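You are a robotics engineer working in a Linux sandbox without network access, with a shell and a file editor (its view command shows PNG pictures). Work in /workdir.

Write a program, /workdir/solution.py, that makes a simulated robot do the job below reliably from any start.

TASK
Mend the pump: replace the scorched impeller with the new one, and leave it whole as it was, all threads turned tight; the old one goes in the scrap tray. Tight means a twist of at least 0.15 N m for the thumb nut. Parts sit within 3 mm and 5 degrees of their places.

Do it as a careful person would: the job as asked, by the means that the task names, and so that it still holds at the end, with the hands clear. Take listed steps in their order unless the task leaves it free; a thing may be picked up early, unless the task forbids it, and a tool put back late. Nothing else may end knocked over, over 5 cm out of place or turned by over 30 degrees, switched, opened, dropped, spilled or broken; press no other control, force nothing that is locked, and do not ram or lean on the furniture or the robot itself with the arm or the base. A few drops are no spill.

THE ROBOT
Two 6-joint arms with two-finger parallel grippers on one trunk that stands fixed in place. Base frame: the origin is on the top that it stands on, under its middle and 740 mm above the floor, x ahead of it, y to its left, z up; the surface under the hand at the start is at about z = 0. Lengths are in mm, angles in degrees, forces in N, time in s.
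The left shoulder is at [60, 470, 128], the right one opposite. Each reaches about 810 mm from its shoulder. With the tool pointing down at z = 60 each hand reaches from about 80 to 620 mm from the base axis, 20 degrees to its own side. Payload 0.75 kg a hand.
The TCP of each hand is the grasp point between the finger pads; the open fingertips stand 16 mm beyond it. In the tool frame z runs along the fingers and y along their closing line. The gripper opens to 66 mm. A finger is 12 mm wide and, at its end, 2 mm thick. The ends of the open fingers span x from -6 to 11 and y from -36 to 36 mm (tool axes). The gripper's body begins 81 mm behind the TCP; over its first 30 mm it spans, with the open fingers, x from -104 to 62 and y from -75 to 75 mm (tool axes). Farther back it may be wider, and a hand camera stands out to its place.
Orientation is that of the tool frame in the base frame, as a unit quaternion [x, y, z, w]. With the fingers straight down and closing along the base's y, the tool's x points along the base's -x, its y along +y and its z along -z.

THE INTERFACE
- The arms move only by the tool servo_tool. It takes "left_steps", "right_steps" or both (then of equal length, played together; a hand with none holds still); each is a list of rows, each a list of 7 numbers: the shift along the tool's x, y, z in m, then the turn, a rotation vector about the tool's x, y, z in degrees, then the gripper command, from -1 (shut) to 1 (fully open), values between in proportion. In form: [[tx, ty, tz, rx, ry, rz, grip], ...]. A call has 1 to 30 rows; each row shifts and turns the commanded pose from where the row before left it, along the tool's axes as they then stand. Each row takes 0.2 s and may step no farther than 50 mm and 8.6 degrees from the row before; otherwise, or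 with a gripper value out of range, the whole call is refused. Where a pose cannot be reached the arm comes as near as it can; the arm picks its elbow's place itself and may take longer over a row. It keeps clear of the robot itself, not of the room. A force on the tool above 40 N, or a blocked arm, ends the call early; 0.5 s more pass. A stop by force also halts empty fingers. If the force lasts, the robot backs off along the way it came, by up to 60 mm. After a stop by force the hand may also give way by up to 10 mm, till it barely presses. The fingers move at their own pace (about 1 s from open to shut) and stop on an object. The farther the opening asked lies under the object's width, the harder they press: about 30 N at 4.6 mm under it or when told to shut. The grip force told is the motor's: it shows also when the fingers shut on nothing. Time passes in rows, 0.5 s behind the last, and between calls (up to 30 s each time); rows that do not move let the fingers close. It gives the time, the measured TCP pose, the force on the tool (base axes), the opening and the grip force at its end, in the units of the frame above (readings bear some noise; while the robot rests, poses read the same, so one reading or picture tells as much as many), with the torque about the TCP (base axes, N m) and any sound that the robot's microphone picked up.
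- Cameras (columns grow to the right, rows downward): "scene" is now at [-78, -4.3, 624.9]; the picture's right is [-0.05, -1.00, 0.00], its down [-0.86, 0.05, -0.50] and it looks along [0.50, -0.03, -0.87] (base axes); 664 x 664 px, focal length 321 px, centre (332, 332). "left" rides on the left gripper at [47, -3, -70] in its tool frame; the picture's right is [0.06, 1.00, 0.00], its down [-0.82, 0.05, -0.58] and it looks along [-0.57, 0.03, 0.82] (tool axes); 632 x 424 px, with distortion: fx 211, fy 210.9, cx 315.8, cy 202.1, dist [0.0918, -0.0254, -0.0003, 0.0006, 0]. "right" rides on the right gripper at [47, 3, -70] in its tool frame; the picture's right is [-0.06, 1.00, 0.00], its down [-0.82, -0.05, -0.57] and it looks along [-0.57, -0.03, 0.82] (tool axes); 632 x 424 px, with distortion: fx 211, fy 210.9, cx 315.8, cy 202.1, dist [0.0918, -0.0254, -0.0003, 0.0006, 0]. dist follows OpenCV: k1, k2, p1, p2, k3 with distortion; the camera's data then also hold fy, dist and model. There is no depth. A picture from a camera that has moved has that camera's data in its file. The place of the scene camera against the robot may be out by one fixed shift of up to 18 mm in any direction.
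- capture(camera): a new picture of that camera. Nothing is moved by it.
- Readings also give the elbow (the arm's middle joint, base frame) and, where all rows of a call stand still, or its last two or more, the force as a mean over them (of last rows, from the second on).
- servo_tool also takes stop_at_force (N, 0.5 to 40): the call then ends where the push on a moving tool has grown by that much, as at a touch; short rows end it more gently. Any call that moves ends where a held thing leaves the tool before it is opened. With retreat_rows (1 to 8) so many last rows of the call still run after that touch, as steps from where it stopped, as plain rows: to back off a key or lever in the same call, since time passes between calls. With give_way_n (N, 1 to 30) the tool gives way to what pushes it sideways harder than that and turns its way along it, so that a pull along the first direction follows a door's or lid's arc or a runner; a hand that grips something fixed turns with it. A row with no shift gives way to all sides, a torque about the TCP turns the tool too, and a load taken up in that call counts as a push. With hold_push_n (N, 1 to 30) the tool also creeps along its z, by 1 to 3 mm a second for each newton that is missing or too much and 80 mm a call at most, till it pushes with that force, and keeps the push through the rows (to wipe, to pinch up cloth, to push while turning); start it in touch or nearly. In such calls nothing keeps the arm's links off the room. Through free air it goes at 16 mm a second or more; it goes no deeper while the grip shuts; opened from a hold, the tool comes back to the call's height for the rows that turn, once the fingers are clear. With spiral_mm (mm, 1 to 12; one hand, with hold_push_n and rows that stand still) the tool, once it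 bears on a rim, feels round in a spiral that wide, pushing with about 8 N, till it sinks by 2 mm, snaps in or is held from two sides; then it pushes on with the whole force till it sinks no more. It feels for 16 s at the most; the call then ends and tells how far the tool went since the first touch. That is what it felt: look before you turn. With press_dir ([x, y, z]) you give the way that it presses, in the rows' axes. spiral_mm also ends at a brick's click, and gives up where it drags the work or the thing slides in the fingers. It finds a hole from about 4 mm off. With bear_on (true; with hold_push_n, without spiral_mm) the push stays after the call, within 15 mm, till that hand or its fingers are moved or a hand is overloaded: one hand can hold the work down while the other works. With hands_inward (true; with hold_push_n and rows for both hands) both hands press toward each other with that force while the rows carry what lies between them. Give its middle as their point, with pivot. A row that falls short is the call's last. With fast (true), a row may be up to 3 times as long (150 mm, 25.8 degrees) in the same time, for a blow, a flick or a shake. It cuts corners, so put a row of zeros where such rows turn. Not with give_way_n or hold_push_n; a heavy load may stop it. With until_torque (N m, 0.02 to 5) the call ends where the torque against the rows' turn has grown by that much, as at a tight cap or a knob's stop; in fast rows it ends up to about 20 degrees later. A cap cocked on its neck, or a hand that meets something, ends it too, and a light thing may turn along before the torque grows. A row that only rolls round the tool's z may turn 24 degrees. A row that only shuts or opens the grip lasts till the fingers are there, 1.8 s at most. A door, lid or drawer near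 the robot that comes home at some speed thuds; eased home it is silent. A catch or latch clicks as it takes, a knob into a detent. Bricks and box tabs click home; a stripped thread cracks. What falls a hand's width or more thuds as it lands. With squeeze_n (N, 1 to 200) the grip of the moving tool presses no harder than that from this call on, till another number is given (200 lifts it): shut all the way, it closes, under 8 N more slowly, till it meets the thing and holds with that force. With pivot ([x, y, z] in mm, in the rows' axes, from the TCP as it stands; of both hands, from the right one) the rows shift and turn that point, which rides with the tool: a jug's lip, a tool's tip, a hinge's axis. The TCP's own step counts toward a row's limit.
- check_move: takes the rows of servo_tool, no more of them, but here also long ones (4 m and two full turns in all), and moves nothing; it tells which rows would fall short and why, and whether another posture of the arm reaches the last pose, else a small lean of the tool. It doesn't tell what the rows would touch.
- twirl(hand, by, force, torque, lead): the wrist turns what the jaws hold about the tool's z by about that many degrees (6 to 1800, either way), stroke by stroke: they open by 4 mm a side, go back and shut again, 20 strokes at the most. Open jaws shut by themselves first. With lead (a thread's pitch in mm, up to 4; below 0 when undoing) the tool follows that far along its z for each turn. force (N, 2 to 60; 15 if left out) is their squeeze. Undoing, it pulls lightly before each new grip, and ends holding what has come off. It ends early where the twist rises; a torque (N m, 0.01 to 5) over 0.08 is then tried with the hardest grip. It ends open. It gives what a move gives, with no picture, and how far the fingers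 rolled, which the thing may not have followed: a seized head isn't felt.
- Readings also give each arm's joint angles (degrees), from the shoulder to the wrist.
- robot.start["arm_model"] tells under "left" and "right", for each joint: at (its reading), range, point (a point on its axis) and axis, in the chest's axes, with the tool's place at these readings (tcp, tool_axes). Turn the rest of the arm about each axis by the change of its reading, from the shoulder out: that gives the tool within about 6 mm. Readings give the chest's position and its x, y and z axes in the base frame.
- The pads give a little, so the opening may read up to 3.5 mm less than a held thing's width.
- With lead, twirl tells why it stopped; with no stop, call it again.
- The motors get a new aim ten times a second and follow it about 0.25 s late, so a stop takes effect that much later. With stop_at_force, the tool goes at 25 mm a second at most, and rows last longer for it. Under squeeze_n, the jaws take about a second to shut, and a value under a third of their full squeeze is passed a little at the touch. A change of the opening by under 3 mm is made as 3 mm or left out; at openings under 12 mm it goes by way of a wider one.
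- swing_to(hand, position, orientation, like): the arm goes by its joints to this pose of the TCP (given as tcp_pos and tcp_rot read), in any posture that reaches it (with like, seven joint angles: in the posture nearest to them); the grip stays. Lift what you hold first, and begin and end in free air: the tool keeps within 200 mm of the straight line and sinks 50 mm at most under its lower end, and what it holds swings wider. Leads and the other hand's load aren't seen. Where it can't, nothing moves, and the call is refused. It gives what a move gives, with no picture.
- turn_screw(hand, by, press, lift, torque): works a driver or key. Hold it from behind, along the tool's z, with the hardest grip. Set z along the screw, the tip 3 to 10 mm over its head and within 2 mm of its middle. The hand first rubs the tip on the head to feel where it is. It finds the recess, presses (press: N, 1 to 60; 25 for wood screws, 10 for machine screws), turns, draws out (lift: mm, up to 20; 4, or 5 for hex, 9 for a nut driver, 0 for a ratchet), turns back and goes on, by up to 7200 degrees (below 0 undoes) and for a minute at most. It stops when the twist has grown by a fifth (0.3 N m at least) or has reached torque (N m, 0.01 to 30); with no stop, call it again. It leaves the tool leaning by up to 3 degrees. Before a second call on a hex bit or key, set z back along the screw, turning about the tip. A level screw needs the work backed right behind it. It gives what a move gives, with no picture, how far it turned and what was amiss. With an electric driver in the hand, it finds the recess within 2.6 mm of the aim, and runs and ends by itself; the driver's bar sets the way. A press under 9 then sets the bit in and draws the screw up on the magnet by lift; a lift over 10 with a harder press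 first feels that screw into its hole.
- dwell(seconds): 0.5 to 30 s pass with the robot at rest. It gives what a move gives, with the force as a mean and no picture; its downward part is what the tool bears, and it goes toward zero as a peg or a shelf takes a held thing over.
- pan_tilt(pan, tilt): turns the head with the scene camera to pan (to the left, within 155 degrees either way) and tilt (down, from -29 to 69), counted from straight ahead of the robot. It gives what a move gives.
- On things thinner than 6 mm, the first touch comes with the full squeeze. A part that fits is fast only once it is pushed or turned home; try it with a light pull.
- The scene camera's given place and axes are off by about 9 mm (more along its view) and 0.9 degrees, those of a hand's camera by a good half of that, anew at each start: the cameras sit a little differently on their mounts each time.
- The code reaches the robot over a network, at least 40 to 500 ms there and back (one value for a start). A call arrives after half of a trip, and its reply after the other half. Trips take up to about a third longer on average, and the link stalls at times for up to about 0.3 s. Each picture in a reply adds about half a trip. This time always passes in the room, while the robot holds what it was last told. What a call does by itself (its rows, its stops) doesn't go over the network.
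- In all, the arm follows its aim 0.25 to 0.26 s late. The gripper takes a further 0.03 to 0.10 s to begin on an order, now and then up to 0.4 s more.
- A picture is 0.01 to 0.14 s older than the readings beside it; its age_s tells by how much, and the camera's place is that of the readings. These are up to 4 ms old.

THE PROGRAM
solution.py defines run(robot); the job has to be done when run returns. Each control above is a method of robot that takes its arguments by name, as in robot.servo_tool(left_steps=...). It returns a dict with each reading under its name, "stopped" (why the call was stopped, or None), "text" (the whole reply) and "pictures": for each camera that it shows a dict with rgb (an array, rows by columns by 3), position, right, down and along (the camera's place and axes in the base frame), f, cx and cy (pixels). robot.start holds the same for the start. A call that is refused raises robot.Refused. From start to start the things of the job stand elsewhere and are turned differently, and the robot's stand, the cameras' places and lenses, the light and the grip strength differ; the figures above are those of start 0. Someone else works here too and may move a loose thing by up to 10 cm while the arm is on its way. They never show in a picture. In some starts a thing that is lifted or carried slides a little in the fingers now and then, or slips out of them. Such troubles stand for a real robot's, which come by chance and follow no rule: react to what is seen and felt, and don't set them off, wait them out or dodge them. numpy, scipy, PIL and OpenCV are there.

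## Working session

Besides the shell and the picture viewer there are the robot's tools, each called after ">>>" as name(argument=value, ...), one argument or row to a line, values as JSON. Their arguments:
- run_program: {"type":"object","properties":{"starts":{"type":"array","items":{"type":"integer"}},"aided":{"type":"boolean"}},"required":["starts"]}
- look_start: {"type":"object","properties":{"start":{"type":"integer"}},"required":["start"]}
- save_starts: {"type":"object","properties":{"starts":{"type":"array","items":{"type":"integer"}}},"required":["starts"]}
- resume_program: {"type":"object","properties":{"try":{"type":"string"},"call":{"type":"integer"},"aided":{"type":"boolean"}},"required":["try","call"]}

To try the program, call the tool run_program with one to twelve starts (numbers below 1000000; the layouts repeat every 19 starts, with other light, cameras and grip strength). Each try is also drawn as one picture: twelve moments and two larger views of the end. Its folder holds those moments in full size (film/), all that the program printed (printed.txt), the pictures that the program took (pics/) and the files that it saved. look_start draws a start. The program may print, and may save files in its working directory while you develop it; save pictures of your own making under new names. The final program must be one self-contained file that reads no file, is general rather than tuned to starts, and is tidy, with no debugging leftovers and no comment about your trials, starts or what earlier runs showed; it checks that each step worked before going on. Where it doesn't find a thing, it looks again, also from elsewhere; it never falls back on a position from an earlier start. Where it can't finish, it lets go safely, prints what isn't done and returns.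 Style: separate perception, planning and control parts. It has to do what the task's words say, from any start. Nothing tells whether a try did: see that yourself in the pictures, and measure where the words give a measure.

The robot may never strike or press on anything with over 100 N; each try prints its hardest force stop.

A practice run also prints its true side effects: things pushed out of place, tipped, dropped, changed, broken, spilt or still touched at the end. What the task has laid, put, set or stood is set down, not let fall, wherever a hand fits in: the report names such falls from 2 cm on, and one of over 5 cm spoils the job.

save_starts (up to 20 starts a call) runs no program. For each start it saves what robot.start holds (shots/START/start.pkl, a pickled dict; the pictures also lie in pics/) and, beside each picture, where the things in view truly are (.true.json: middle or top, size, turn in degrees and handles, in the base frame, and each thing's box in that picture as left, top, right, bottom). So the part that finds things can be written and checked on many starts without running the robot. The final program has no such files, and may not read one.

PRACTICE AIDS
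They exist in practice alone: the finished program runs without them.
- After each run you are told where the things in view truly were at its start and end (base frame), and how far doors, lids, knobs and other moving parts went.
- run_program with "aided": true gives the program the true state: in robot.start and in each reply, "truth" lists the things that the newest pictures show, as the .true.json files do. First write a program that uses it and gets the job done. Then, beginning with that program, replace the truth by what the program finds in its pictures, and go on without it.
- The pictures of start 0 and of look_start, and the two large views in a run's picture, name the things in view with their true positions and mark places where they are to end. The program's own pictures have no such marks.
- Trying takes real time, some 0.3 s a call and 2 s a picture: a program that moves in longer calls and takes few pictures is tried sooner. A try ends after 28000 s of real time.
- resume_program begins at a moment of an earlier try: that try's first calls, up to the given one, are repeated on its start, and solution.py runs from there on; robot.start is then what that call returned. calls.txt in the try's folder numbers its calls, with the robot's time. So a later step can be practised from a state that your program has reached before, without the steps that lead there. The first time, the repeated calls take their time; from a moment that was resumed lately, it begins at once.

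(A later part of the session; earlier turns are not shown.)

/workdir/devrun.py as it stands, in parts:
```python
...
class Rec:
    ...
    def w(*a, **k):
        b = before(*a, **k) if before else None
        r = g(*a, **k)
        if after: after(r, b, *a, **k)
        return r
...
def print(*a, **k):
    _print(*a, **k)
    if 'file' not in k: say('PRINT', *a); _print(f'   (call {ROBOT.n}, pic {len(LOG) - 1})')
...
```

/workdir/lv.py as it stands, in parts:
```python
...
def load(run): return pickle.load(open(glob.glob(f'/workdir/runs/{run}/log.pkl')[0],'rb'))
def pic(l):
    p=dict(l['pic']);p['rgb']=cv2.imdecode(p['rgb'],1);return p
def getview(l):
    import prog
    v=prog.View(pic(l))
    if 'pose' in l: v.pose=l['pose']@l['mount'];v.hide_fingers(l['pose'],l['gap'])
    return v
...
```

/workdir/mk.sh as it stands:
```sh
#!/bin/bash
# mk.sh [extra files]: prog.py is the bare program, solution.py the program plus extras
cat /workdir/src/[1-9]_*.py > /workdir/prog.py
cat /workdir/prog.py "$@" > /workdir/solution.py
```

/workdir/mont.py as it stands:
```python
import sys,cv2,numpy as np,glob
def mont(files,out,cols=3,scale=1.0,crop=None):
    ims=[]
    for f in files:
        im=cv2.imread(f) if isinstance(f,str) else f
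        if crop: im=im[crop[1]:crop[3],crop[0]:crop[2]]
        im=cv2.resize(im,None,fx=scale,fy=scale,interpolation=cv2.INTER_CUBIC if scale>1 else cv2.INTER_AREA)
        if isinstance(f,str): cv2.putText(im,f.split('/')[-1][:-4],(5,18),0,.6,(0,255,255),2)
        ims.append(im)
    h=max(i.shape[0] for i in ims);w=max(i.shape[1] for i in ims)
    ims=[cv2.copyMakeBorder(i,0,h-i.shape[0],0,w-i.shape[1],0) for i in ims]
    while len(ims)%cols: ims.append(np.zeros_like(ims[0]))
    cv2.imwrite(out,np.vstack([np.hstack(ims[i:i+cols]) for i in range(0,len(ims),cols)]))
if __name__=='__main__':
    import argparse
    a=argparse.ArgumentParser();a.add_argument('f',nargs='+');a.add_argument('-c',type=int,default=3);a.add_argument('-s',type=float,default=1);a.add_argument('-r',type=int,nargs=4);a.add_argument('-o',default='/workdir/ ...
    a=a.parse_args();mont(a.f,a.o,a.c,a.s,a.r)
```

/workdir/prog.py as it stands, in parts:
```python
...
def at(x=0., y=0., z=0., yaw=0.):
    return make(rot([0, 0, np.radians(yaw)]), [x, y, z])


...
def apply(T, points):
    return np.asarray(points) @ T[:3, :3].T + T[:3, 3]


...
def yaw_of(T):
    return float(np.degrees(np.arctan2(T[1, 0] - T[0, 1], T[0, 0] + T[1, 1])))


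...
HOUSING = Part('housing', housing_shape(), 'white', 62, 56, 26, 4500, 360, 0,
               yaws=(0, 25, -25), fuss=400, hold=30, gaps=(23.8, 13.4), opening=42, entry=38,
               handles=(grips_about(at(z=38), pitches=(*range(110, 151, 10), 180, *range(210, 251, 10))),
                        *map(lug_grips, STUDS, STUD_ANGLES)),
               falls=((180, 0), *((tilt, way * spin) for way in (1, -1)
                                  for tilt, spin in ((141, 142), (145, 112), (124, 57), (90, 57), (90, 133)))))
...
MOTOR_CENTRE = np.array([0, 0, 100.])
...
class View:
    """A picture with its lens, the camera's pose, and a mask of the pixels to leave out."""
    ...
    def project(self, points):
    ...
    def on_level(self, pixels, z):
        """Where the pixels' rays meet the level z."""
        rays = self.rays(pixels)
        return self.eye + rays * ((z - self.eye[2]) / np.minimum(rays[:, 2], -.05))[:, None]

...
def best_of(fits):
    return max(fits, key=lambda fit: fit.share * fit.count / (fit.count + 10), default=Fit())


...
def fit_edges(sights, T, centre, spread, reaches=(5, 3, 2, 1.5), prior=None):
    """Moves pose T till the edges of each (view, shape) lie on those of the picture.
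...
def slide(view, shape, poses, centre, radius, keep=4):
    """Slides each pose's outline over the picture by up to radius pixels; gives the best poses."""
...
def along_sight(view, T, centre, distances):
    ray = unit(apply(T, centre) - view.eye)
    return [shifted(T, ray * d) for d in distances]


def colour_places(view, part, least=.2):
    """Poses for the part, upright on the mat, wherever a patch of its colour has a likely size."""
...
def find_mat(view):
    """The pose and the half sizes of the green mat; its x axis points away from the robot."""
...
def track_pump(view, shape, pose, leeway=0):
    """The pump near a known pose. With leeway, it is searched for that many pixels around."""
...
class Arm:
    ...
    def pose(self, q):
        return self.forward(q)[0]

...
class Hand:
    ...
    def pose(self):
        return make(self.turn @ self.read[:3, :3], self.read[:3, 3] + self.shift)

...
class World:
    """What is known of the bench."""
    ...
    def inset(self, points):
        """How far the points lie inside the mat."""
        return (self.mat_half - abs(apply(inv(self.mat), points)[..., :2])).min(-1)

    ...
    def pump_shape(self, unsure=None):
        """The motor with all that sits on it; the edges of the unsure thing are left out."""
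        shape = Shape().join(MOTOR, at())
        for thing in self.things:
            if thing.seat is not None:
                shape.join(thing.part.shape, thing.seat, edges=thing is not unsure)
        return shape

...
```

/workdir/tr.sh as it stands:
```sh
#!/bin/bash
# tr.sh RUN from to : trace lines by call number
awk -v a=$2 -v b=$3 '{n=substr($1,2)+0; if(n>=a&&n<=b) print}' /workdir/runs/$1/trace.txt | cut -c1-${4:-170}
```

View /workdir/v/a.png

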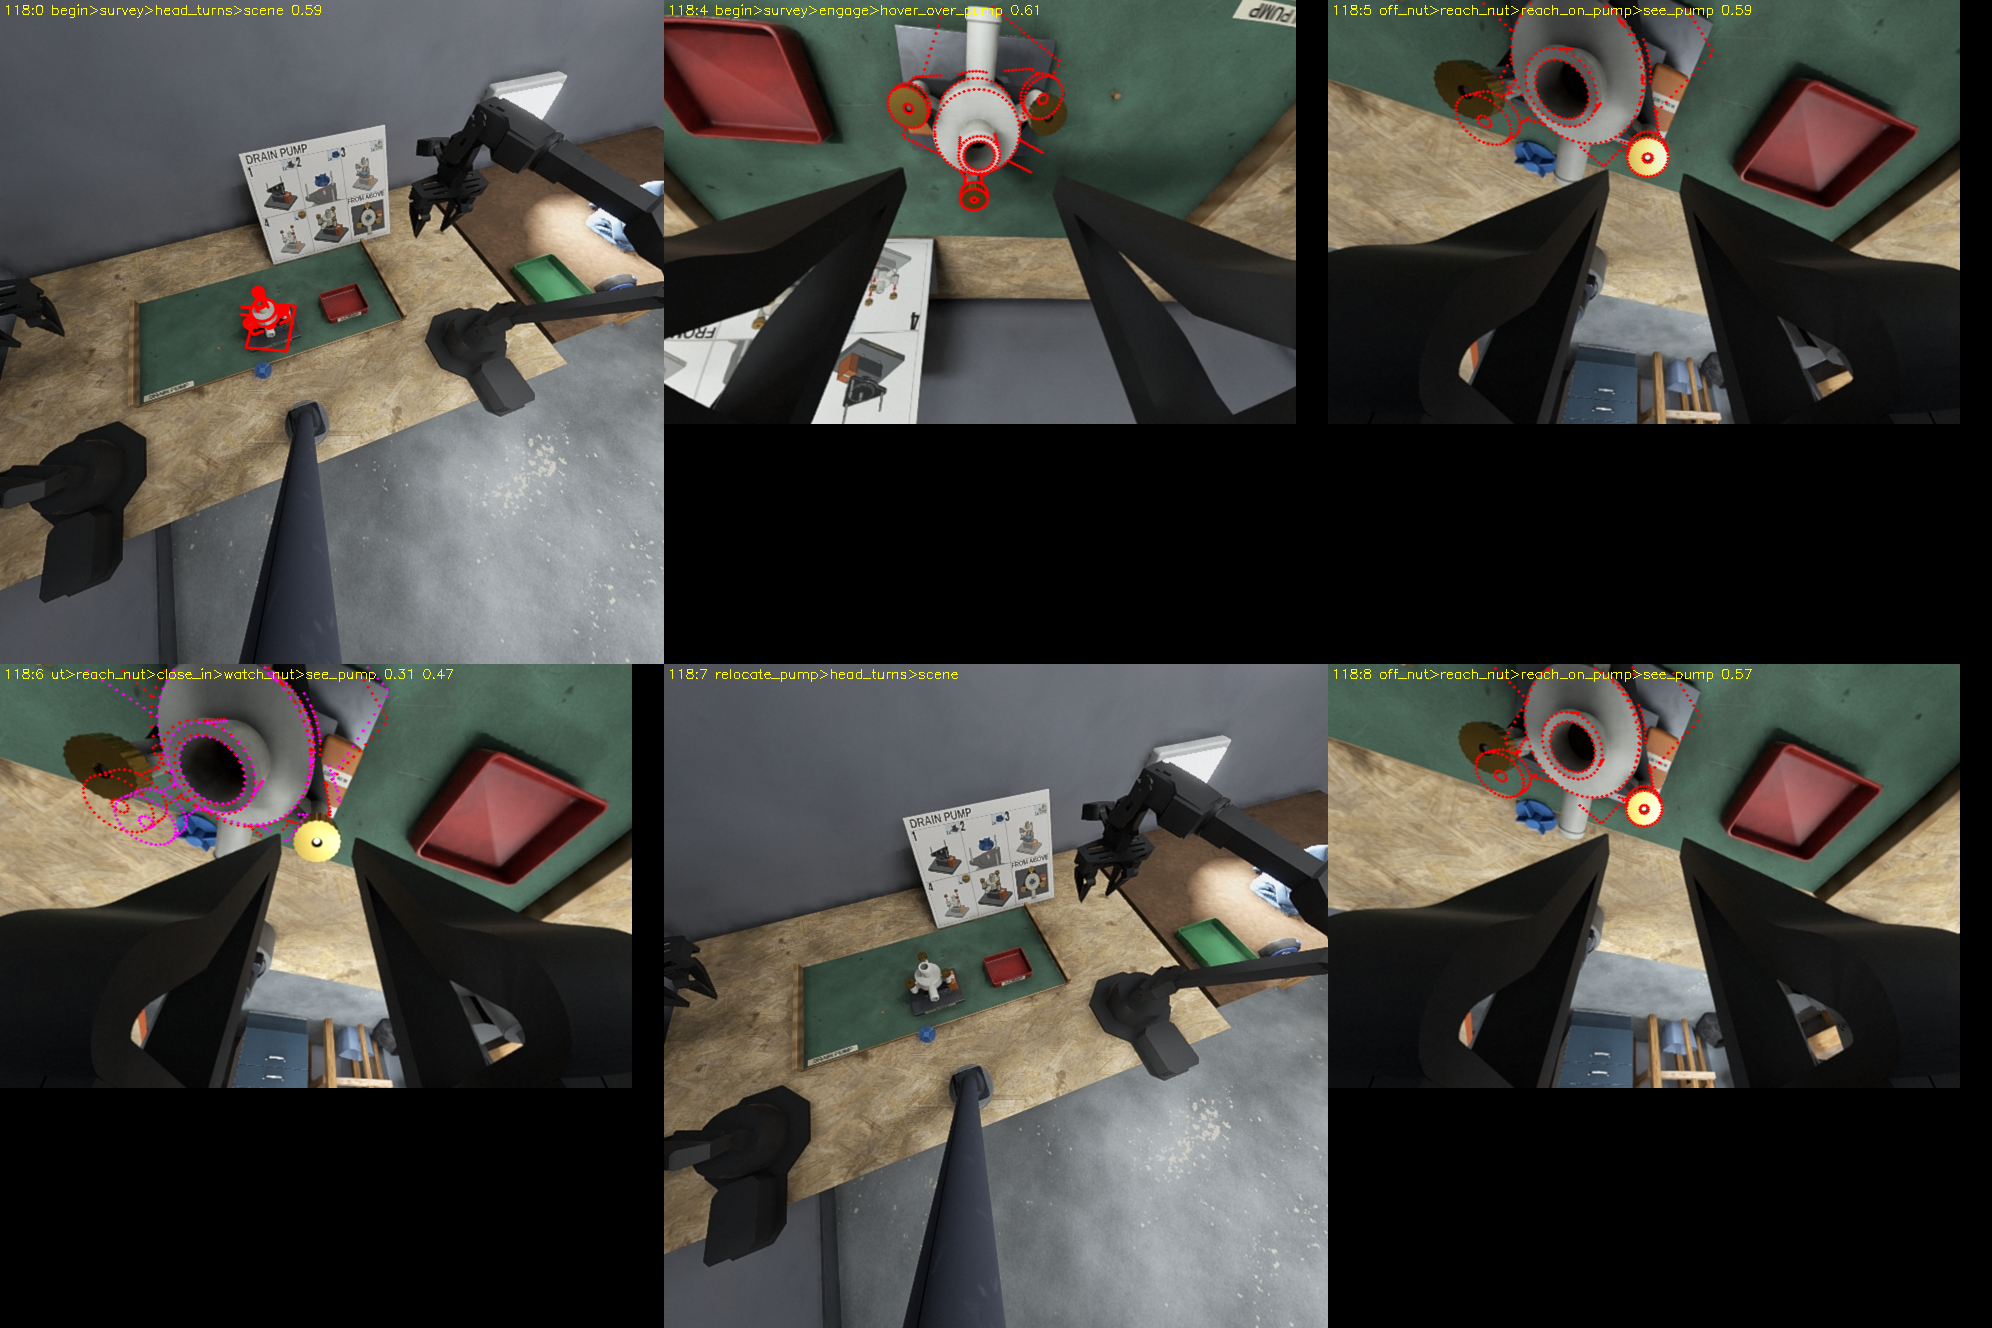

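```bash
cd /workdir && ./mk.sh && cat > t50.py <<'E'
from replay import *
L=lv.load('057_start118');v=View(lv.pic(L[0]));w=World();w.mat,w.mat_half=find_mat(v);shape=w.pump_shape()
for place in colour_places(v,HOUSING):
    top=v.on_level(v.project(apply(place,HOUSING.centre)),111)[0];print('place',top,w.inset(top))
    if w.inset(top)<0: continue
    turns=[at(*top[:2],0,y) for y in range(0,360,10)]
    for T in slide(v,shape,turns,MOTOR_CENTRE,12,keep=36):
        f=fit_edges([(v,shape)],T,MOTOR_CENTRE,(10,10,1,10),(3,2,1.5))
        print('%4.0f'%yaw_of(T),T[:3,3],'->','%4.0f'%yaw_of(f.pose),f.pose[:3,3],'%.2f'%f.share,f.count)
E
python t50.py; python lv.py 057_start118 0 -r 200 260 330 390 -s 6 -n -c 1; ls shots | wc -l; ls shots/5000
```

```text
place [-138.1  129.9  111. ] -308.217312078225
place [ -37.4 -160.1  111. ] -206.01643215182355
place [242.7  22.7 111. ] 73.13638725953103
   0 [252.7  19.    5.2] ->   -0 [258.9  20.1  -8.9] 0.59 312
-110 [250.7  19.8   4.2] -> -110 [258.3  20.   -3.7] 0.44 239
-120 [252.7  19.    5.2] -> -116 [269.7  20.6 -17.6] 0.59 322
 120 [251.9  16.8   5.2] ->  116 [260.8  19.8  -5.5] 0.54 291
 -10 [251.9  16.8   5.2] ->   -6 [269.9  20.  -23.4] 0.52 280
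 130 [252.7  19.    5.2] ->  128 [266.   20.3 -12.3] 0.48 261
 110 [252.7  19.    5.2] ->  116 [265.1  20.9 -11.8] 0.56 303
  10 [250.7  19.8   4.2] ->   11 [257.   22.8  -3.9] 0.43 233
-130 [254.7  18.3   6.3] -> -126 [262.5  20.9  -7.8] 0.46 252
 180 [252.7  19.    5.2] -> -180 [254.7  23.4   1.1] 0.43 238
 140 [251.5  22.    4.2] ->  141 [257.2  20.9  -2.1] 0.41 221
  20 [252.7  19.    5.2] ->   21 [256.4  20.   -1.4] 0.37 196
-100 [252.7  19.    5.2] -> -100 [254.5  19.    1.6] 0.40 215
  30 [252.7  19.    5.2] ->   27 [248.7  19.    7.7] 0.39 207
 -80 [252.7  19.    5.2] ->  -85 [258.4  21.3  -2.6] 0.40 217
 160 [252.7  19.    5.2] ->  158 [252.3  18.8   3.1] 0.35 188
 -90 [251.9  16.8   5.2] ->  -88 [251.8  18.3   5.3] 0.39 208
-140 [252.7  19.    5.2] -> -142 [261.6  21.3  -7.3] 0.42 228
  40 [252.7  19.    5.2] ->   42 [260.2  22.4  -4.4] 0.35 193
  90 [230.8  39.7  -8.4] ->   91 [228.2  37.7  -6.3] 0.36 197
 170 [253.5  21.2   5.2] ->  168 [262.   20.   -7.5] 0.36 197
 150 [252.7  19.    5.2] ->  145 [255.5  20.    1.6] 0.39 210
 -60 [252.7  19.    5.2] ->  -63 [264.2  22.5  -9.1] 0.39 215
  60 [252.7  19.    5.2] ->   64 [257.7  20.1  -2.4] 0.37 205
 100 [251.9  16.8   5.2] ->  101 [261.5  18.9  -6.5] 0.44 237
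 -30 [252.7  19.    5.2] ->  -28 [260.6  19.4  -6.6] 0.37 199
  70 [252.7  19.    5.2] ->   67 [262.7  21.6  -6.6] 0.35 192
  80 [252.7  19.    5.2] ->   82 [257.3  18.1  -3.7] 0.32 177
 -70 [252.7  19.    5.2] ->  -66 [254.2  21.8   0.5] 0.39 213
 -20 [252.7  19.    5.2] ->  -14 [255.7  21.4  -0.2] 0.42 224
  50 [252.7  19.    5.2] ->   49 [262.6  21.   -5.9] 0.35 191
-170 [253.5  21.2   5.2] -> -173 [262.   21.4  -8. ] 0.36 200
-150 [250.7  19.8   4.2] -> -148 [254.3  22.2   0.2] 0.37 203
-160 [252.7  19.    5.2] -> -160 [259.3  21.4  -4.3] 0.33 186
 -40 [252.7  19.    5.2] ->  -38 [255.2  19.6  -0.3] 0.33 181
 -50 [252.7  19.    5.2] ->  -55 [263.   21.2  -6.9] 0.35 191
place [  40.1 -841.4  111. ] -521.7432311928443
place [ 1242.1 -1522.6   111. ] -1196.6707380884434
place [1685.8 -507.2  111. ] -1222.0740103386415
place [1606.3 -795.3  111. ] -1144.048648166186
place [ 1671.5 -1383.5   111. ] -1212.3761391925304
place [ 1808.1 -1392.6   111. ] -1349.0000033727274
place [ 1967.1 -1061.1   111. ] -1506.3083134717162
place [ 1917.7 -1413.8   111. ] -1458.70536132385
place [ 1984.2 -1248.8   111. ] -1524.351173315894
place [ 2095.5 -1353.4   111. ] -1636.2068564107371
place [ 2095.7 -1219.8   111. ] -1635.663130609717
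place [ 2097.9 -1441.7   111. ] -1639.028485758182
place [2311.9 -989.1  111. ] -1850.6894326899314
place [2394.6 -709.8  111. ] -1931.961716579986
79
pics
start.pkl
```

View /workdir/v/a.png

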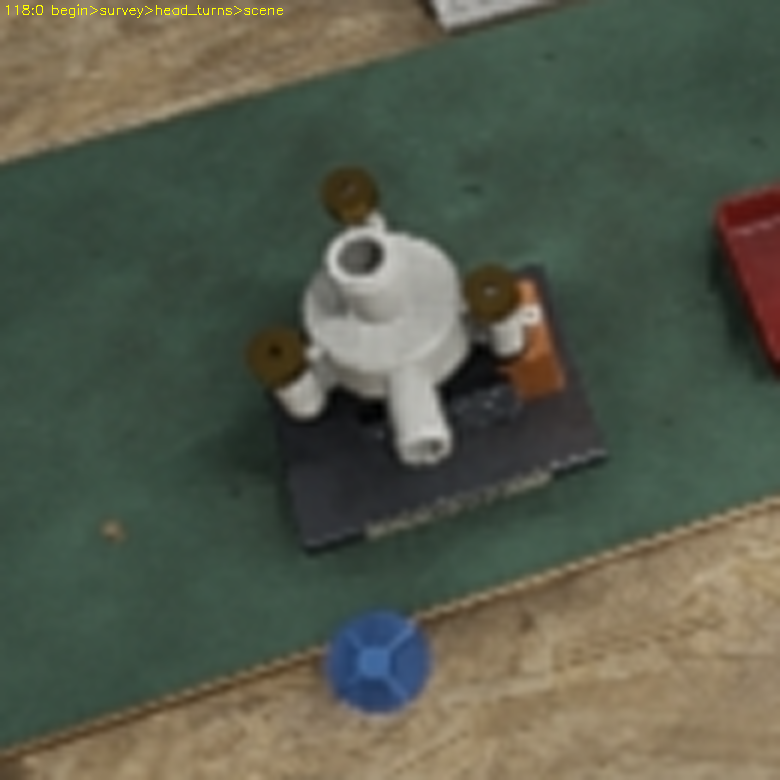

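```bash
cd /workdir && cat > t51.py <<'E'
from replay import *
import os,time
def old(v,shape,top):
    turns=[at(*top[:2],0,y) for y in range(0,360,10)]
    return [fit_edges([(v,shape)],T,MOTOR_CENTRE,(10,10,1,10),(3,2,1.5)) for T in slide(v,shape,turns,MOTOR_CENTRE,12,keep=6)]
def new(v,shape,top):
    turns=[T for y in range(0,360,10) for T in along_sight(v,at(*top[:2],0,y),MOTOR_CENTRE,(-25,0,25))]
    return [fit_edges([(v,shape)],T,MOTOR_CENTRE,(20,20,1,10),(3,3,2,2,1.5)) for T in slide(v,shape,turns,MOTOR_CENTRE,12,keep=12)]
def margin(fs):
    g=[f for f in fs if abs(yaw_of(f.pose))<15];b=[f for f in fs if abs(yaw_of(f.pose))>=15]
    g,b=best_of(g),best_of(b);return '%.2f vs %.2f'%(g.share,b.share),g.share-b.share
seen=set();M=[]
for d in sorted(glob.glob('runs/04[45]_*')+glob.glob('runs/052_*')+glob.glob('runs/057_*')+glob.glob('runs/036_*')):
    run=d[5:]
    if not os.path.exists(d+'/log.pkl'): continue
    L=lv.load(run)
    if not L or L[0]['cam']!='scene': continue
    v=View(lv.pic(L[0]));w=World();w.mat,w.mat_half=find_mat(v);shape=w.pump_shape()
    tops=[v.on_level(v.project(apply(p,HOUSING.centre)),111)[0] for p in colour_places(v,HOUSING)];tops=[t for t in tops if w.inset(t)>0]
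    t0=time.time();o=margin(sum((old(v,shape,t) for t in tops),[]));t1=time.time();n=margin(sum((new(v,shape,t) for t in tops),[]));t2=time.time()
    l=[l for l in L if 'hover_over_pump' in l['where']][0];hv=lv.getview(l);P=l['fits'][0]['pose']
    hs=[track_pump(hv,shape,P@at(yaw=y),30) for y in (0,120,-120)]
    print(run,'old',o[0],'new',n[0],'%.1f %.1f'%(t1-t0,t2-t1),'hand',['%.2f/%d'%(f.share,f.count) for f in hs],'%.1f'%(time.time()-t2),flush=True);M.append((o[1],n[1]))
print(np.sort(np.array(M),0)[:8].T*100)
E
timeout 570 python t51.py
```

```text
036_start67 old 0.85 vs 0.71 new 0.85 vs 0.72 0.7 1.9 hand ['0.91/468', '0.67/333', '0.65/330'] 1.9
036_start68 old 0.82 vs 0.73 new 0.82 vs 0.72 0.7 2.0 hand ['0.79/391', '0.57/273', '0.57/291'] 1.8
036_start69 old 0.84 vs 0.71 new 0.84 vs 0.71 0.6 2.0 hand ['0.83/425', '0.57/302', '0.59/308'] 2.0
036_start70 old 0.81 vs 0.64 new 0.81 vs 0.64 0.7 2.0 hand ['0.87/446', '0.63/323', '0.59/301'] 1.9
036_start71 old 0.87 vs 0.74 new 0.87 vs 0.75 0.7 2.0 hand ['0.87/447', '0.64/330', '0.65/336'] 1.9
036_start72 old 0.84 vs 0.73 new 0.85 vs 0.72 0.6 1.9 hand ['0.86/439', '0.61/316', '0.58/302'] 1.9
036_start73 old 0.85 vs 0.72 new 0.86 vs 0.71 0.7 1.9 hand ['0.81/412', '0.57/299', '0.56/286'] 1.9
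036_start74 old 0.82 vs 0.67 new 0.83 vs 0.67 0.7 1.9 hand ['0.83/425', '0.58/296', '0.57/290'] 1.8
036_start75 old 0.83 vs 0.71 new 0.83 vs 0.71 0.6 2.0 hand ['0.88/445', '0.60/300', '0.59/308'] 1.9
036_start76 old 0.75 vs 0.64 new 0.77 vs 0.66 0.7 1.8 hand ['0.87/439', '0.61/303', '0.63/331'] 1.8
036_start77 old 0.79 vs 0.67 new 0.79 vs 0.68 0.7 1.9 hand ['0.86/444', '0.59/305', '0.60/306'] 1.9
036_start78 old 0.76 vs 0.67 new 0.79 vs 0.66 0.6 1.9 hand ['0.85/429', '0.61/319', '0.60/300'] 1.9
045_start100 old 0.84 vs 0.73 new 0.85 vs 0.72 0.6 1.9 hand ['0.88/448', '0.62/320', '0.63/313'] 1.9
045_start83 old 0.85 vs 0.71 new 0.85 vs 0.71 0.7 2.0 hand ['0.80/403', '0.57/286', '0.57/289'] 1.9
045_start89 old 0.76 vs 0.65 new 0.80 vs 0.66 0.7 1.9 hand ['0.89/448', '0.61/309', '0.62/326'] 1.9
045_start91 old 0.75 vs 0.58 new 0.75 vs 0.61 0.7 2.0 hand ['0.84/422', '0.63/314', '0.61/319'] 1.8
045_start92 old 0.86 vs 0.73 new 0.87 vs 0.73 0.6 1.9 hand ['0.85/411', '0.58/278', '0.57/282'] 1.9
045_start93 old 0.82 vs 0.62 new 0.84 vs 0.69 0.7 2.0 hand ['0.86/345', '0.68/266', '0.62/247'] 1.8
045_start94 old 0.71 vs 0.63 new 0.76 vs 0.64 0.7 1.9 hand ['0.86/443', '0.60/317', '0.59/303'] 1.9
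045_start95 old 0.76 vs 0.63 new 0.77 vs 0.63 0.7 2.0 hand ['0.84/420', '0.59/295', '0.57/283'] 1.9
045_start96 old 0.87 vs 0.72 new 0.88 vs 0.72 0.7 1.9 hand ['0.66/308', '0.42/199', '0.51/239'] 1.9
045_start97 old 0.71 vs 0.64 new 0.71 vs 0.62 0.7 2.0 hand ['0.87/440', '0.60/312', '0.60/304'] 1.9
045_start98 old 0.89 vs 0.73 new 0.91 vs 0.74 0.7 2.0 hand ['0.88/444', '0.62/314', '0.62/319'] 1.9
045_start99 old 0.83 vs 0.69 new 0.83 vs 0.71 0.7 2.0 hand ['0.84/422', '0.58/297', '0.57/277'] 1.9
052_start101 old 0.75 vs 0.60 new 0.75 vs 0.60 0.7 1.9 hand ['0.84/424', '0.58/302', '0.62/302'] 1.9
052_start102 old 0.73 vs 0.66 new 0.79 vs 0.67 0.7 2.0 hand ['0.77/354', '0.57/264', '0.57/262'] 1.7
052_start103 old 0.82 vs 0.71 new 0.82 vs 0.70 0.7 1.9 hand ['0.87/448', '0.65/321', '0.61/312'] 1.9
052_start104 old 0.76 vs 0.65 new 0.77 vs 0.66 0.7 2.0 hand ['0.82/407', '0.57/283', '0.57/284'] 1.8
052_start105 old 0.74 vs 0.62 new 0.75 vs 0.62 0.7 2.0 hand ['0.90/455', '0.66/326', '0.64/325'] 1.9
052_start106 old 0.67 vs 0.62 new 0.74 vs 0.68 0.7 1.9 hand ['0.87/447', '0.61/317', '0.61/312'] 1.8
052_start107 old 0.87 vs 0.70 new 0.87 vs 0.73 0.7 2.0 hand ['0.85/431', '0.60/302', '0.62/315'] 1.9
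052_start108 old 0.81 vs 0.61 new 0.82 vs 0.70 0.6 1.8 hand ['0.87/451', '0.60/308', '0.61/312'] 1.9
052_start109 old 0.81 vs 0.66 new 0.80 vs 0.66 0.7 2.0 hand ['0.87/409', '0.65/295', '0.62/305'] 1.8
052_start111 old 0.75 vs 0.56 new 0.75 vs 0.60 0.7 1.8 hand ['0.84/430', '0.58/292', '0.56/295'] 1.9
052_start117 old 0.87 vs 0.72 new 0.87 vs 0.71 0.7 1.9 hand ['0.82/418', '0.57/287', '0.57/302'] 1.9
052_start91 old 0.74 vs 0.59 new 0.75 vs 0.62 0.7 1.9 hand ['0.85/429', '0.62/310', '0.61/319'] 1.7
057_start110 old 0.79 vs 0.65 new 0.79 vs 0.65 0.7 1.9 hand ['0.90/457', '0.63/316', '0.63/327'] 1.8
057_start112 old 0.77 vs 0.70 new 0.86 vs 0.70 0.7 1.9 hand ['0.80/399', '0.55/282', '0.57/291'] 1.7
057_start113 old 0.81 vs 0.67 new 0.82 vs 0.68 0.7 2.0 hand ['0.88/436', '0.62/306', '0.60/298'] 1.9
057_start115 old 0.80 vs 0.60 new 0.88 vs 0.68 0.7 1.9 hand ['0.84/433', '0.58/295', '0.58/294'] 1.9
057_start118 old 0.59 vs 0.59 new 0.76 vs 0.60 0.7 2.0 hand ['0.60/295', '0.84/425', '0.60/310'] 1.8
057_start119 old 0.85 vs 0.74 new 0.85 vs 0.75 0.7 1.9 hand ['0.89/442', '0.67/328', '0.64/326'] 1.9
057_start121 old 0.84 vs 0.64 new 0.85 vs 0.73 0.7 1.9 hand ['0.91/461', '0.65/322', '0.61/315'] 1.8
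057_start122 old 0.74 vs 0.64 new 0.77 vs 0.63 0.7 1.9 hand ['0.85/402', '0.63/304', '0.62/303'] 1.8
057_start123 old 0.67 vs 0.60 new 0.75 vs 0.60 0.6 1.9 hand ['0.83/424', '0.57/294', '0.58/294'] 1.9
057_start124 old 0.78 vs 0.65 new 0.79 vs 0.67 0.7 1.9 hand ['0.81/412', '0.55/273', '0.55/275'] 1.9
057_start128 old 0.66 vs 0.61 new 0.74 vs 0.63 0.7 1.8 hand ['0.90/447', '0.63/322', '0.62/308'] 1.9
057_start130 old 0.76 vs 0.60 new 0.77 vs 0.64 0.7 2.0 hand ['0.89/446', '0.63/315', '0.62/325'] 1.9
[[ 0.   5.1  5.8  6.8  7.   7.3  7.4  7.8]
 [ 6.6  9.6 10.  10.2 10.5 11.  11.2 11.3]]
```

```bash
cd /workdir && ./tr.sh 057_start130 444 640 170 | grep -v "push\|REPLY\|REST\|ENGAGE" | head -150
```

```text
[444 t666 p117]     pump 0 0.82 111 [ 0.3   0.09  0.07 -0.24  0.09 -0.41]
[444 t666 p117]     track housing 0.83 259 [ 0.36  0.23 -0.18  0.1  -0.13 -0.01]
[444 t666 p117] ===== 8 tighten nut 1 p housing [273.0, -80.0, 113.0] y-90.0 t0;  impeller [279.0, -81.0, 98.0] y90.0 t0; thumb nut [429.0, -53.0, 18.0] y173.0 t0; thumb 
[444 t666 p117] PICK_UP
[445 t668 p117]   roll 1 (0, 32) True twist -0.01 r tip [281.54 -81.68 173.69] F[ 0.8  0.1 -1.5] gap 31.9
[446 t671 p117]   follow 10 r tip [433.31 -56.71  56.2 ] F[-4.6 -4.6 -1.3] gap 31.9 err [ 2.39 -1.99 -0.48] j [49. 47. 46. -2. 88. -0.]
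[447 t671 p118]     track thumb nut 1.0 71 [-0.04 -0.06  0.04 -0.23  0.16  0.  ]
[447 t671 p118]     find thumb nut 1.0 71 [430.04 -54.57  10.84  -0.13   0.26  56.78]
[447 t671 p118] CLOSE_IN
[448 t675 p118]   follow 7 r tip [430.57 -54.24  31.51] F[1.1 0.7 0.7] gap 31.9 err [0.52 0.31 0.67] j [49. 48. 49. -2. 84. -6.]
[448 t675 p118]   settle 0 [ 0.52  0.31  0.67 -0.25  0.18  0.04] [1.1 0.7 0.7]
[449 t675 p119]     track thumb nut 0.92 66 [ 0.5  -0.09  0.32 -0.7   0.14  0.  ]
[449 t675 p119]     track thumb nut 0.92 65 [-0.03 -0.03  0.11 -0.03  0.01 -0.  ]
[450 t677 p119]   follow 4 r tip [432.13 -56.24  15.29] F[0.6 2.  1.4] gap 31.9 err [ 1.58 -1.75 -0.79] j [49. 48. 52. -2. 80. -6.]
[452 t679 p119]   settle 2 [-0.19 -0.11 -0.59  0.12  0.02  0.11] [-1.1 -0.5 -0.5]
[454 t680 p120]     track thumb nut 0.86 62 [-0.18 -0.33 -0.19 -0.63  0.75 -0.  ]
[454 t680 p120]     track thumb nut 0.83 60 [-0.01  0.01 -0.01 -0.02  0.03  0.  ]
[455 t682 p120]   roll 1 (0, 0) True twist 0.01 r tip [430.92 -54.23  15.3 ] F[2.2 2.1 0.7] gap 21.3
[456 t683 p120] PRINT the thumb nut slipped out of the fingers; trying again
[456 t683 p120] RECOVER
[458 t685 p120]   roll 1 (0, 10.0) True twist -0.01 r tip [430.69 -53.94  41.7 ] F[-1.1 -1.7 -0.4] gap 10.1
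[459 t689 p120]   follow 12 r tip [430.   -54.61  85.01] F[-3.9 -4.  -1.3] gap 10.1 err [-0.67 -0.67 -1.69] j [49. 47. 42. -2. 92. -7.]
[459 t689 p120] PICK_UP
[460 t691 p120]   roll 1 (0, 32) True twist 0.01 r tip [430.   -53.84  86.12] F[-2.  -2.5 -0.9] gap 31.9
[461 t692 p120]   follow 2 r tip [429.58 -53.    60.5 ] F[1.2 1.4 1.5] gap 31.9 err [-0.78  1.26  3.5 ] j [49. 46. 47. -2. 87. -9.]
[462 t692 p121]     track thumb nut 0.97 70 [-0.09 -0.03 -0.03 -0.18  0.43  0.  ]
[462 t692 p121]     find thumb nut 0.97 70 [430.91 -54.52  11.09   0.01   0.48  46.95]
[462 t692 p121] CLOSE_IN
[463 t697 p121]   follow 8 r tip [431.34 -55.11  33.9 ] F[0.5 1.3 1. ] gap 31.9 err [ 0.19 -0.69  2.81] j [ 49.  47.  50.  -2.  83. -11.]
[464 t697 p121]   settle 1 [ 0.36  0.17  1.32  0.33 -0.23  0.08] [1.5 0.5 0.9]
[465 t697 p122]     track thumb nut 0.9 65 [ 0.09 -0.54  0.25 -0.61 -0.61  0.  ]
[465 t697 p122]     track thumb nut 0.89 64 [ 0.02  0.05 -0.12 -0.03 -0.01  0.  ]
[466 t700 p122]   follow 5 r tip [430.16 -54.63  17.61] F[1.1 0.9 0.9] gap 31.9 err [-0.82  0.23  1.59] j [ 49.  48.  52.  -2.  80. -11.]
[468 t701 p122]   settle 2 [-0.23  0.35 -0.11 -0.05 -0.03 -0.1 ] [-0.3 -0.2 -0.2]
[470 t702 p123]     track thumb nut 0.86 62 [ 0.19 -0.1   0.02 -0.97 -0.1   0.  ]
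[470 t702 p123]     track thumb nut 0.85 61 [ 0.05  0.06 -0.13 -0.04 -0.01  0.  ]
[471 t704 p123]   roll 1 (0, 0) True twist -0.01 r tip [430.99 -54.43  15.42] F[-1.8 -2.3  0.2] gap 21.8
[472 t706 p123]   follow 5 r tip [430.91 -54.52  40.68] F[ 0.8  0.1 -3.1] gap 21.8 err [-0.04 -0.05 -4.73] j [ 49.  47.  49.  -2.  84. -11.]
[473 t706 p124]     track thumb nut 0.85 39 [-0.48 -0.19 -0.1  -0.51  0.49 -0.  ]
[473 t706 p124] INSERT
[474 t708 p124] PRINT the thumb nut slipped out of the fingers; trying again
[474 t708 p124] RECOVER
[476 t710 p124]   roll 1 (0, 10.0) True twist 0.0 r tip [368.68 -71.85 142.99] F[1.3 2.9 0.6] gap 10.1
[477 t714 p124]   follow 12 r tip [368.28 -72.16 190.41] F[-3.5 -5.2 -2.8] gap 10.1 err [-0.46 -0.36  2.41] j [ 53.  31.  49.  -2. 100.   1.]
[477 t714 p124] PICK_UP
[478 t733 p124]   roll 1 (0, 32) True twist 0.0 r tip [369.41 -71.71 190.1 ] F[0.9 0.2 0.7] gap 31.9
[479 t738 p124]   follow 18 r tip [384.73 -76.25  56.11] F[-4.2 -2.6 -1.1] gap 31.9 err [ 1.58 -0.16  2.8 ] j [  41.   48.   49.   23.   99. -122.]
[480 t738 p125]     track thumb nut 0.8 55 [ 1.2  -0.52  1.24 -0.22  0.44  0.01]
[480 t738 p125]     track thumb nut 0.94 65 [-0.96  0.46 -1.01 -0.4   0.23  0.  ]
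[480 t738 p125]     find thumb nut 0.94 65 [348.81 -41.72  22.89 151.03 -96.3   -0.36]
[481 t770 p125]   follow 3 r tip [364.9  -41.48  52.92] F[-4.8 -5.8 -0.9] gap 31.9 err [0.48 1.26 2.24] j [  46.   60.   28.   23.  111. -122.]
[482 t770 p126]     track thumb nut 0.82 77 [ 1.31  0.84  0.5  -0.62 -0.17  0.01]
[482 t770 p126]     track thumb nut 0.78 59 [ 0.61 -0.13  0.57 -0.6  -0.03  0.06]
[482 t770 p126]     track thumb nut 0.82 77 [-0.5   0.05 -0.54 -0.21  0.29 -0.02]
[482 t770 p126]     find thumb nut 0.82 77 [ 350.26  -40.93   23.5    46.5  -173.41    1.13]
[482 t770 p126] CLOSE_IN
[483 t784 p126]   follow 7 r tip [355.42 -42.95  25.66] F[ 5.5  5.8 -0.8] gap 31.9 err [ 1.11 -0.88 -3.17] j [  43.   58.   41.   32.  103. -119.]
[486 t786 p126]   settle 3 [-0.72  0.19 -0.48  0.19  0.67  0.17] [-2.5 -1.4 -0.8]
[487 t786 p127]     track thumb nut 0.8 73 [-0.7  -0.36 -1.04 -0.18  0.48 -0.01]
[488 t788 p127]   follow 4 r tip [344.07 -40.3   17.22] F[ 6.3  5.8 -1.3] gap 31.9 err [-0.02 -0.26  1.03] j [  44.   56.   45.   32.  100. -120.]
[490 t790 p127]   settle 2 [-0.03 -0.27 -0.08 -0.1  -0.09 -0.16] [-2.9 -2.1 -0.8]
[492 t791 p128]     track thumb nut 0.78 71 [-0.24  0.3  -0.11 -0.13  0.05  0.01]
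[493 t792 p128]   roll 1 (0, 0) True twist -0.08 r tip [344.31 -39.84  17.01] F[-1.8 -1.9 -0.1] gap 21.0
[494 t794 p128]   follow 5 r tip [345.53 -39.69  47.52] F[ 0.  -0.4 -1.8] gap 21.0 err [1.15 0.16 0.58] j [  44.   54.   43.   32.  103. -117.]
[495 t794 p129]     track thumb nut 0.74 52 [-0.29  0.05  0.15 -0.35  0.01  0.  ]
[495 t794 p129] PARK
[495 t794 p129] parking [430.35 -54.91  11.  ] 100
[497 t804 p129]   follow 38 r tip [428.56 -51.77  51.6 ] F[ 4.   2.5 -1.1] gap 21.0 err [-0.51 -1.34  0.81] j [36. 35. 79. 43. 58. 89.]
[498 t804 p130]     track thumb nut 0.81 57 [ 0.01 -0.04  0.17  0.12  0.04  0.03]
[498 t804 p130] SET_DOWN
[499 t806 p130]   follow 5 r tip [427.06 -50.05  35.46] F[0.  0.3 1.3] gap 21.0 err [-2.17  0.31  4.86] j [36. 36. 81. 44. 55. 87.]
[510 t816 p130]   roll 1 (0, 32) True twist -0.06 r tip [427.53 -47.73  16.6 ] F[ 0.8  1.  -0.3] gap 31.9
[511 t818 p130]   follow 7 r tip [427.1  -47.95  58.06] F[-0.5  0.4 -1.6] gap 31.9 err [-0.51 -0.3   0.21] j [36. 34. 80. 44. 57. 89.]
[512 t818 p131]     track thumb nut 0.72 64 [-3.8  -3.28 -3.17  8.68  2.54  0.54]
[512 t818 p131]     find thumb nut 0.81 71 [425.27 -56.17  19.39 -81.27  60.4   81.55]
[512 t818 p131] PICK_UP
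[513 t828 p131]   follow 21 r tip [ 266.19 -392.11  233.03] F[-1.3 -0.4 -3. ] gap 31.9 err [-4.11 -2.51  3.02] j [ 22. -28. 113.  -1.  93.  23.]
[514 t829 p131]   roll 1 (0, 14) True twist -0.01 l tip [263.52 391.13 234.23] F[-0.4  0.4  0. ] gap 13.7
[516 t831 p132]   roll 1 (0, 40) True twist 0.01 l tip [263.52 391.13 234.23] F[-0.2 -0.4 -0.1] gap 39.8
[518 t832 p133]   roll 1 (0, 66.0) True twist -0.03 l tip [263.52 391.13 234.32] F[-0.8  0.1 -0.5] gap 65.8
[519 t832 p134] fingers 0.98 [ 1.19 -2.6   0.47  0.31  0.17 -0.06]
[520 t838 p134]   follow 21 l tip [280.14 -21.29 181.42] F[-2.   4.2 -1.6] gap 65.8 err [-1.81 -0.2  -4.82] j [ 66.  48.  21.  -1. 112.  66.]
[521 t838 p135]     pump 70 0.85 338 [10.97 -5.37 -3.12  0.5  -3.94  0.42]
[522 t840 p135]   roll 1 (0, 32) True twist -0.02 l tip [282.34 -14.24 183.19] F[-1.3  2.7 -0.7] gap 31.9
[523 t845 p135]   follow 16 l tip [415.31 -20.58  35.1 ] F[ 3.7 -2.9 -1.7] gap 31.9 err [  0.28   1.82 -10.02] j [ 51.  34.  85.  26.  25. 136.]
[524 t845 p136]     track thumb nut 0.84 72 [-1.63  1.2   1.68  0.22  0.09 -3.65]
[524 t845 p136]     find thumb nut 0.83 71 [423.65 -55.01  20.96 -78.43  62.32  79.07]
[524 t845 p136] CLOSE_IN
[525 t849 p136]   follow 5 l tip [421.66 -34.98  24.71] F[-2.5  2.8  0.5] gap 31.9 err [ 2.12  2.02 -2.35] j [ 50.  38.  81.  30.  27. 130.]
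[529 t853 p136]   settle 4 [-0.39  0.05 -1.37  0.15  0.31 -0.62] [ 0.8 -0.5 -0.3]
[530 t853 p137]     track thumb nut 0.9 77 [ 1.05  0.48 -0.29  0.6   0.14  0.13]
[531 t855 p137]   follow 4 l tip [422.69 -45.6   16.64] F[-2.2  3.2  1. ] gap 31.9 err [0.02 0.38 1.45] j [ 51.  40.  77.  28.  28. 132.]
[534 t857 p137]   settle 3 [ 0.41 -0.2   0.66  0.09  0.08  0.18] [-2.2  2.1  1.4]
[536 t858 p138]     track thumb nut 0.8 70 [ 0.21 -0.35  0.5   0.21  0.04 -0.04]
[537 t859 p138]   roll 1 (0, 0) True twist -0.03 l tip [422.97 -46.44  16.11] F[-1.2  0.7  2. ] gap 21.8
[538 t861 p138]   follow 5 l tip [421.21 -45.92  37.45] F[ 0.3 -0.9 -1.9] gap 21.8 err [-1.58  0.38 -8.52] j [ 51.  38.  76.  26.  32. 136.]
[539 t861 p139]     track thumb nut 0.85 50 [ 0.22 -0.06 -0.21  0.22  0.03  0.61]
[539 t861 p139] PARK
[539 t861 p139] parking [242.77  59.18  11.  ] 0
[540 t869 p139]   follow 23 l tip [248.23  62.13  49.74] F[ 0.5 -3.5 -3.2] gap 21.8 err [ 0.92  5.12 -1.67] j [ 85.  16. 121. -80.  43. 117.]
[541 t869 p140]     track thumb nut 0.83 50 [ 0.68 -0.3  -0.22  0.2   0.04 -0.  ]
[541 t869 p140] SET_DOWN
[542 t871 p140]   follow 4 l tip [247.54  60.48  29.65] F[ 0.3 -0.1  1. ] gap 22.1 err [ 0.93  3.24 -2.03] j [ 85.  19. 122. -85.  43. 124.]
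[547 t875 p140]   roll 1 (0, 32) True twist -0.02 l tip [247.33  60.81  26.47] F[ 1.1 -0.6 -1. ] gap 31.9
[548 t878 p140]   follow 7 l tip [246.62  61.89  67.61] F[-0.2 -0.2 -2.3] gap 31.9 err [-0.7   0.99 -0.01] j [ 85.  13. 121. -77.  44. 113.]
[549 t878 p141]     find thumb nut 0.56 40 [ 251.98   53.68   30.17 -110.49   35.76  104.13]
[549 t878 p141]     colour 0.72
[549 t878 p141] PICK_UP
[550 t884 p141]   follow 3 l tip [223.86  77.89  54.12] F[-0.5 -3.2 -1.9] gap 31.9 err [ 1.22  2.9  -0.08] j [ 88.  12. 131. -93.  43. 129.]
[551 t884 p142]     track thumb nut 0.52 37 [-9.91  2.99 -4.13  0.52  0.72  0.09]
[551 t884 p142] SEARCH
[552 t889 p142]   follow 20 l tip [269.94 388.62 235.77] F[ 1.   0.1 -2. ] gap 31.9 err [-0.58 -1.32  5.76] j [ 26. -29. 113.  -3.  90.  26.]
[554 t894 p143]   follow 18 l tip [263.5   72.    88.74] F[-1.6  2.6 -1.2] gap 31.9 err [ 1.56  0.93 -2.66] j [66. 21. 86. -4. 72. 23.]
[555 t894 p144]     track thumb nut 0.49 42 [ 14.58  11.93 -13.98   8.39  11.41  -3.03]
[555 t894 p144]     track thumb nut 0.8 57 [ 0.09 -0.11 -0.01 -0.49 -0.42 -0.  ]
[555 t894 p144]     find thumb nut 0.8 57 [257.85  73.    11.71  -0.73   0.5  150.64]
[556 t901 p144]   follow 18 l tip [268.21 387.14 230.15] F[ 0.6 -0.7 -1.6] gap 31.9 err [-2.09 -2.67  0.15] j [ 25. -29. 114.  -2.  90.  26.]
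[557 t907 p144]   follow 26 r tip [256.45  74.45  68.1 ] F[-1.2 -4.8 -0.5] gap 31.9 err [-1.43  0.95 10.39] j [71. 57. 24. -4. 99. 57.]
[558 t907 p145]     track thumb nut 0.65 47 [-1.05  0.05  0.75  0.29 -0.49 -0.  ]
[558 t907 p145]     find thumb nut 0.65 47 [254.26  71.03  12.3   -0.07  -0.61  75.02]
[558 t907 p145]     colour 0.81
[558 t907 p145] CLOSE_IN
[559 t912 p145]   follow 10 r tip [253.16  69.37  21.22] F[ 2.3  7.1 -0.4] gap 31.9 err [ -1.    -1.2  -11.08] j [71. 55. 37. -3. 89. 58.]
[563 t915 p145]   settle 4 [ 0.51  0.68  0.61 -0.04 -0.41  0.02] [ 0.7  2.2 -0.4]
[564 t915 p146]     track thumb nut 0.72 51 [ 2.21  0.2  -0.49  1.53 -7.58 -0.02]
[564 t915 p146]     track thumb nut 0.42 30 [-0.52 -0.14 -0.13 -0.   -0.02 -0.  ]
[565 t918 p146]   follow 5 r tip [255.77  70.51  20.81] F[-0.1  0.   1.2] gap 31.9 err [ 1.27 -0.25  4.45] j [71. 55. 39. -2. 88. 57.]
[569 t921 p146]   settle 4 [-0.04  0.21  0.24  0.33  0.15 -0.12] [1.5 3.8 0.4]
[571 t922 p147]     track thumb nut 0.49 35 [ 1.54  0.41 -1.05  1.41 -4.56  0.  ]
[571 t922 p147]     track thumb nut 0.36 26 [-0.31 -0.06 -0.08  0.03 -0.01  0.  ]
[571 t922 p147] PRINT the thumb nut is no longer between the fingers; trying again
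[571 t922 p147] RECOVER
[573 t924 p147]   roll 1 (0, 41.9) True twist -0.02 r tip [254.89  70.73  18.31] F[-1.8 -4.2 -0.9] gap 42.0
[574 t927 p147]   follow 12 r tip [255.6   71.21  64.91] F[-2.1 -6.  -2.2] gap 42.0 err [0.69 0.48 1.61] j [71. 55. 29. -2. 97. 57.]
[574 t927 p147] PICK_UP
[575 t930 p147]   roll 1 (0, 32) True twist 0.01 r tip [255.92  71.05  66.6 ] F[-3.4 -7.7 -1.1] gap 31.9
[576 t932 p147]   follow 7 r tip [252.33  70.5   55.1 ] F[-1.5 -5.8 -0.7] gap 31.9 err [-2.03 -0.14 -2.47] j [ 71.  55.  31.  -2.  95. 102.]
[577 t932 p148]     track thumb nut 0.6 43 [ 0.01 -0.03  0.13 -0.34 -0.36 -0.  ]
[577 t932 p148]     find thumb nut 0.6 43 [254.7   70.95  11.83  -0.59   0.39 161.64]
[577 t932 p148]     colour 0.77
[577 t932 p148] CLOSE_IN
[578 t936 p148]   follow 6 r tip [254.57  70.23  33.21] F[0.9 2.  1.7] gap 31.9 err [-0.02 -0.82  1.38] j [ 71.  55.  36.  -2.  91. 106.]
[578 t936 p148]   settle 0 [-0.02 -0.82  1.38 -0.06 -0.05 -0.06] [0.9 2.  1.7]
[579 t936 p149]     track thumb nut 0.57 41 [ 1.47 -0.95 -0.71 -2.38 -4.84  0.02]
[579 t936 p149]     track thumb nut 0.42 30 [-0.63  0.33  0.12 -0.01 -0.01 -0.  ]
[580 t939 p149]   follow 5 r tip [256.57  70.88  18.1 ] F[0.9 1.9 1.6] gap 31.9 err [1.92 0.04 2.11] j [ 71.  55.  38.  -2.  88. 106.]
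[590 t947 p149]   settle 10 [ 0.03 -0.45 -1.09 -0.11  0.13  0.03] [-0.1  0.4 -1.1]
[592 t948 p150]     track thumb nut 0.44 32 [ 2.29 -0.79  0.85  0.42 -0.14  0.  ]
[592 t948 p150]     track thumb nut 0.46 33 [ 0.28 -0.34 -0.61 -0.01  0.    0.  ]
[594 t950 p150]   settle 2 [0.46 0.11 0.27 0.03 0.17 0.01] [1.6 4.4 0.6]
```

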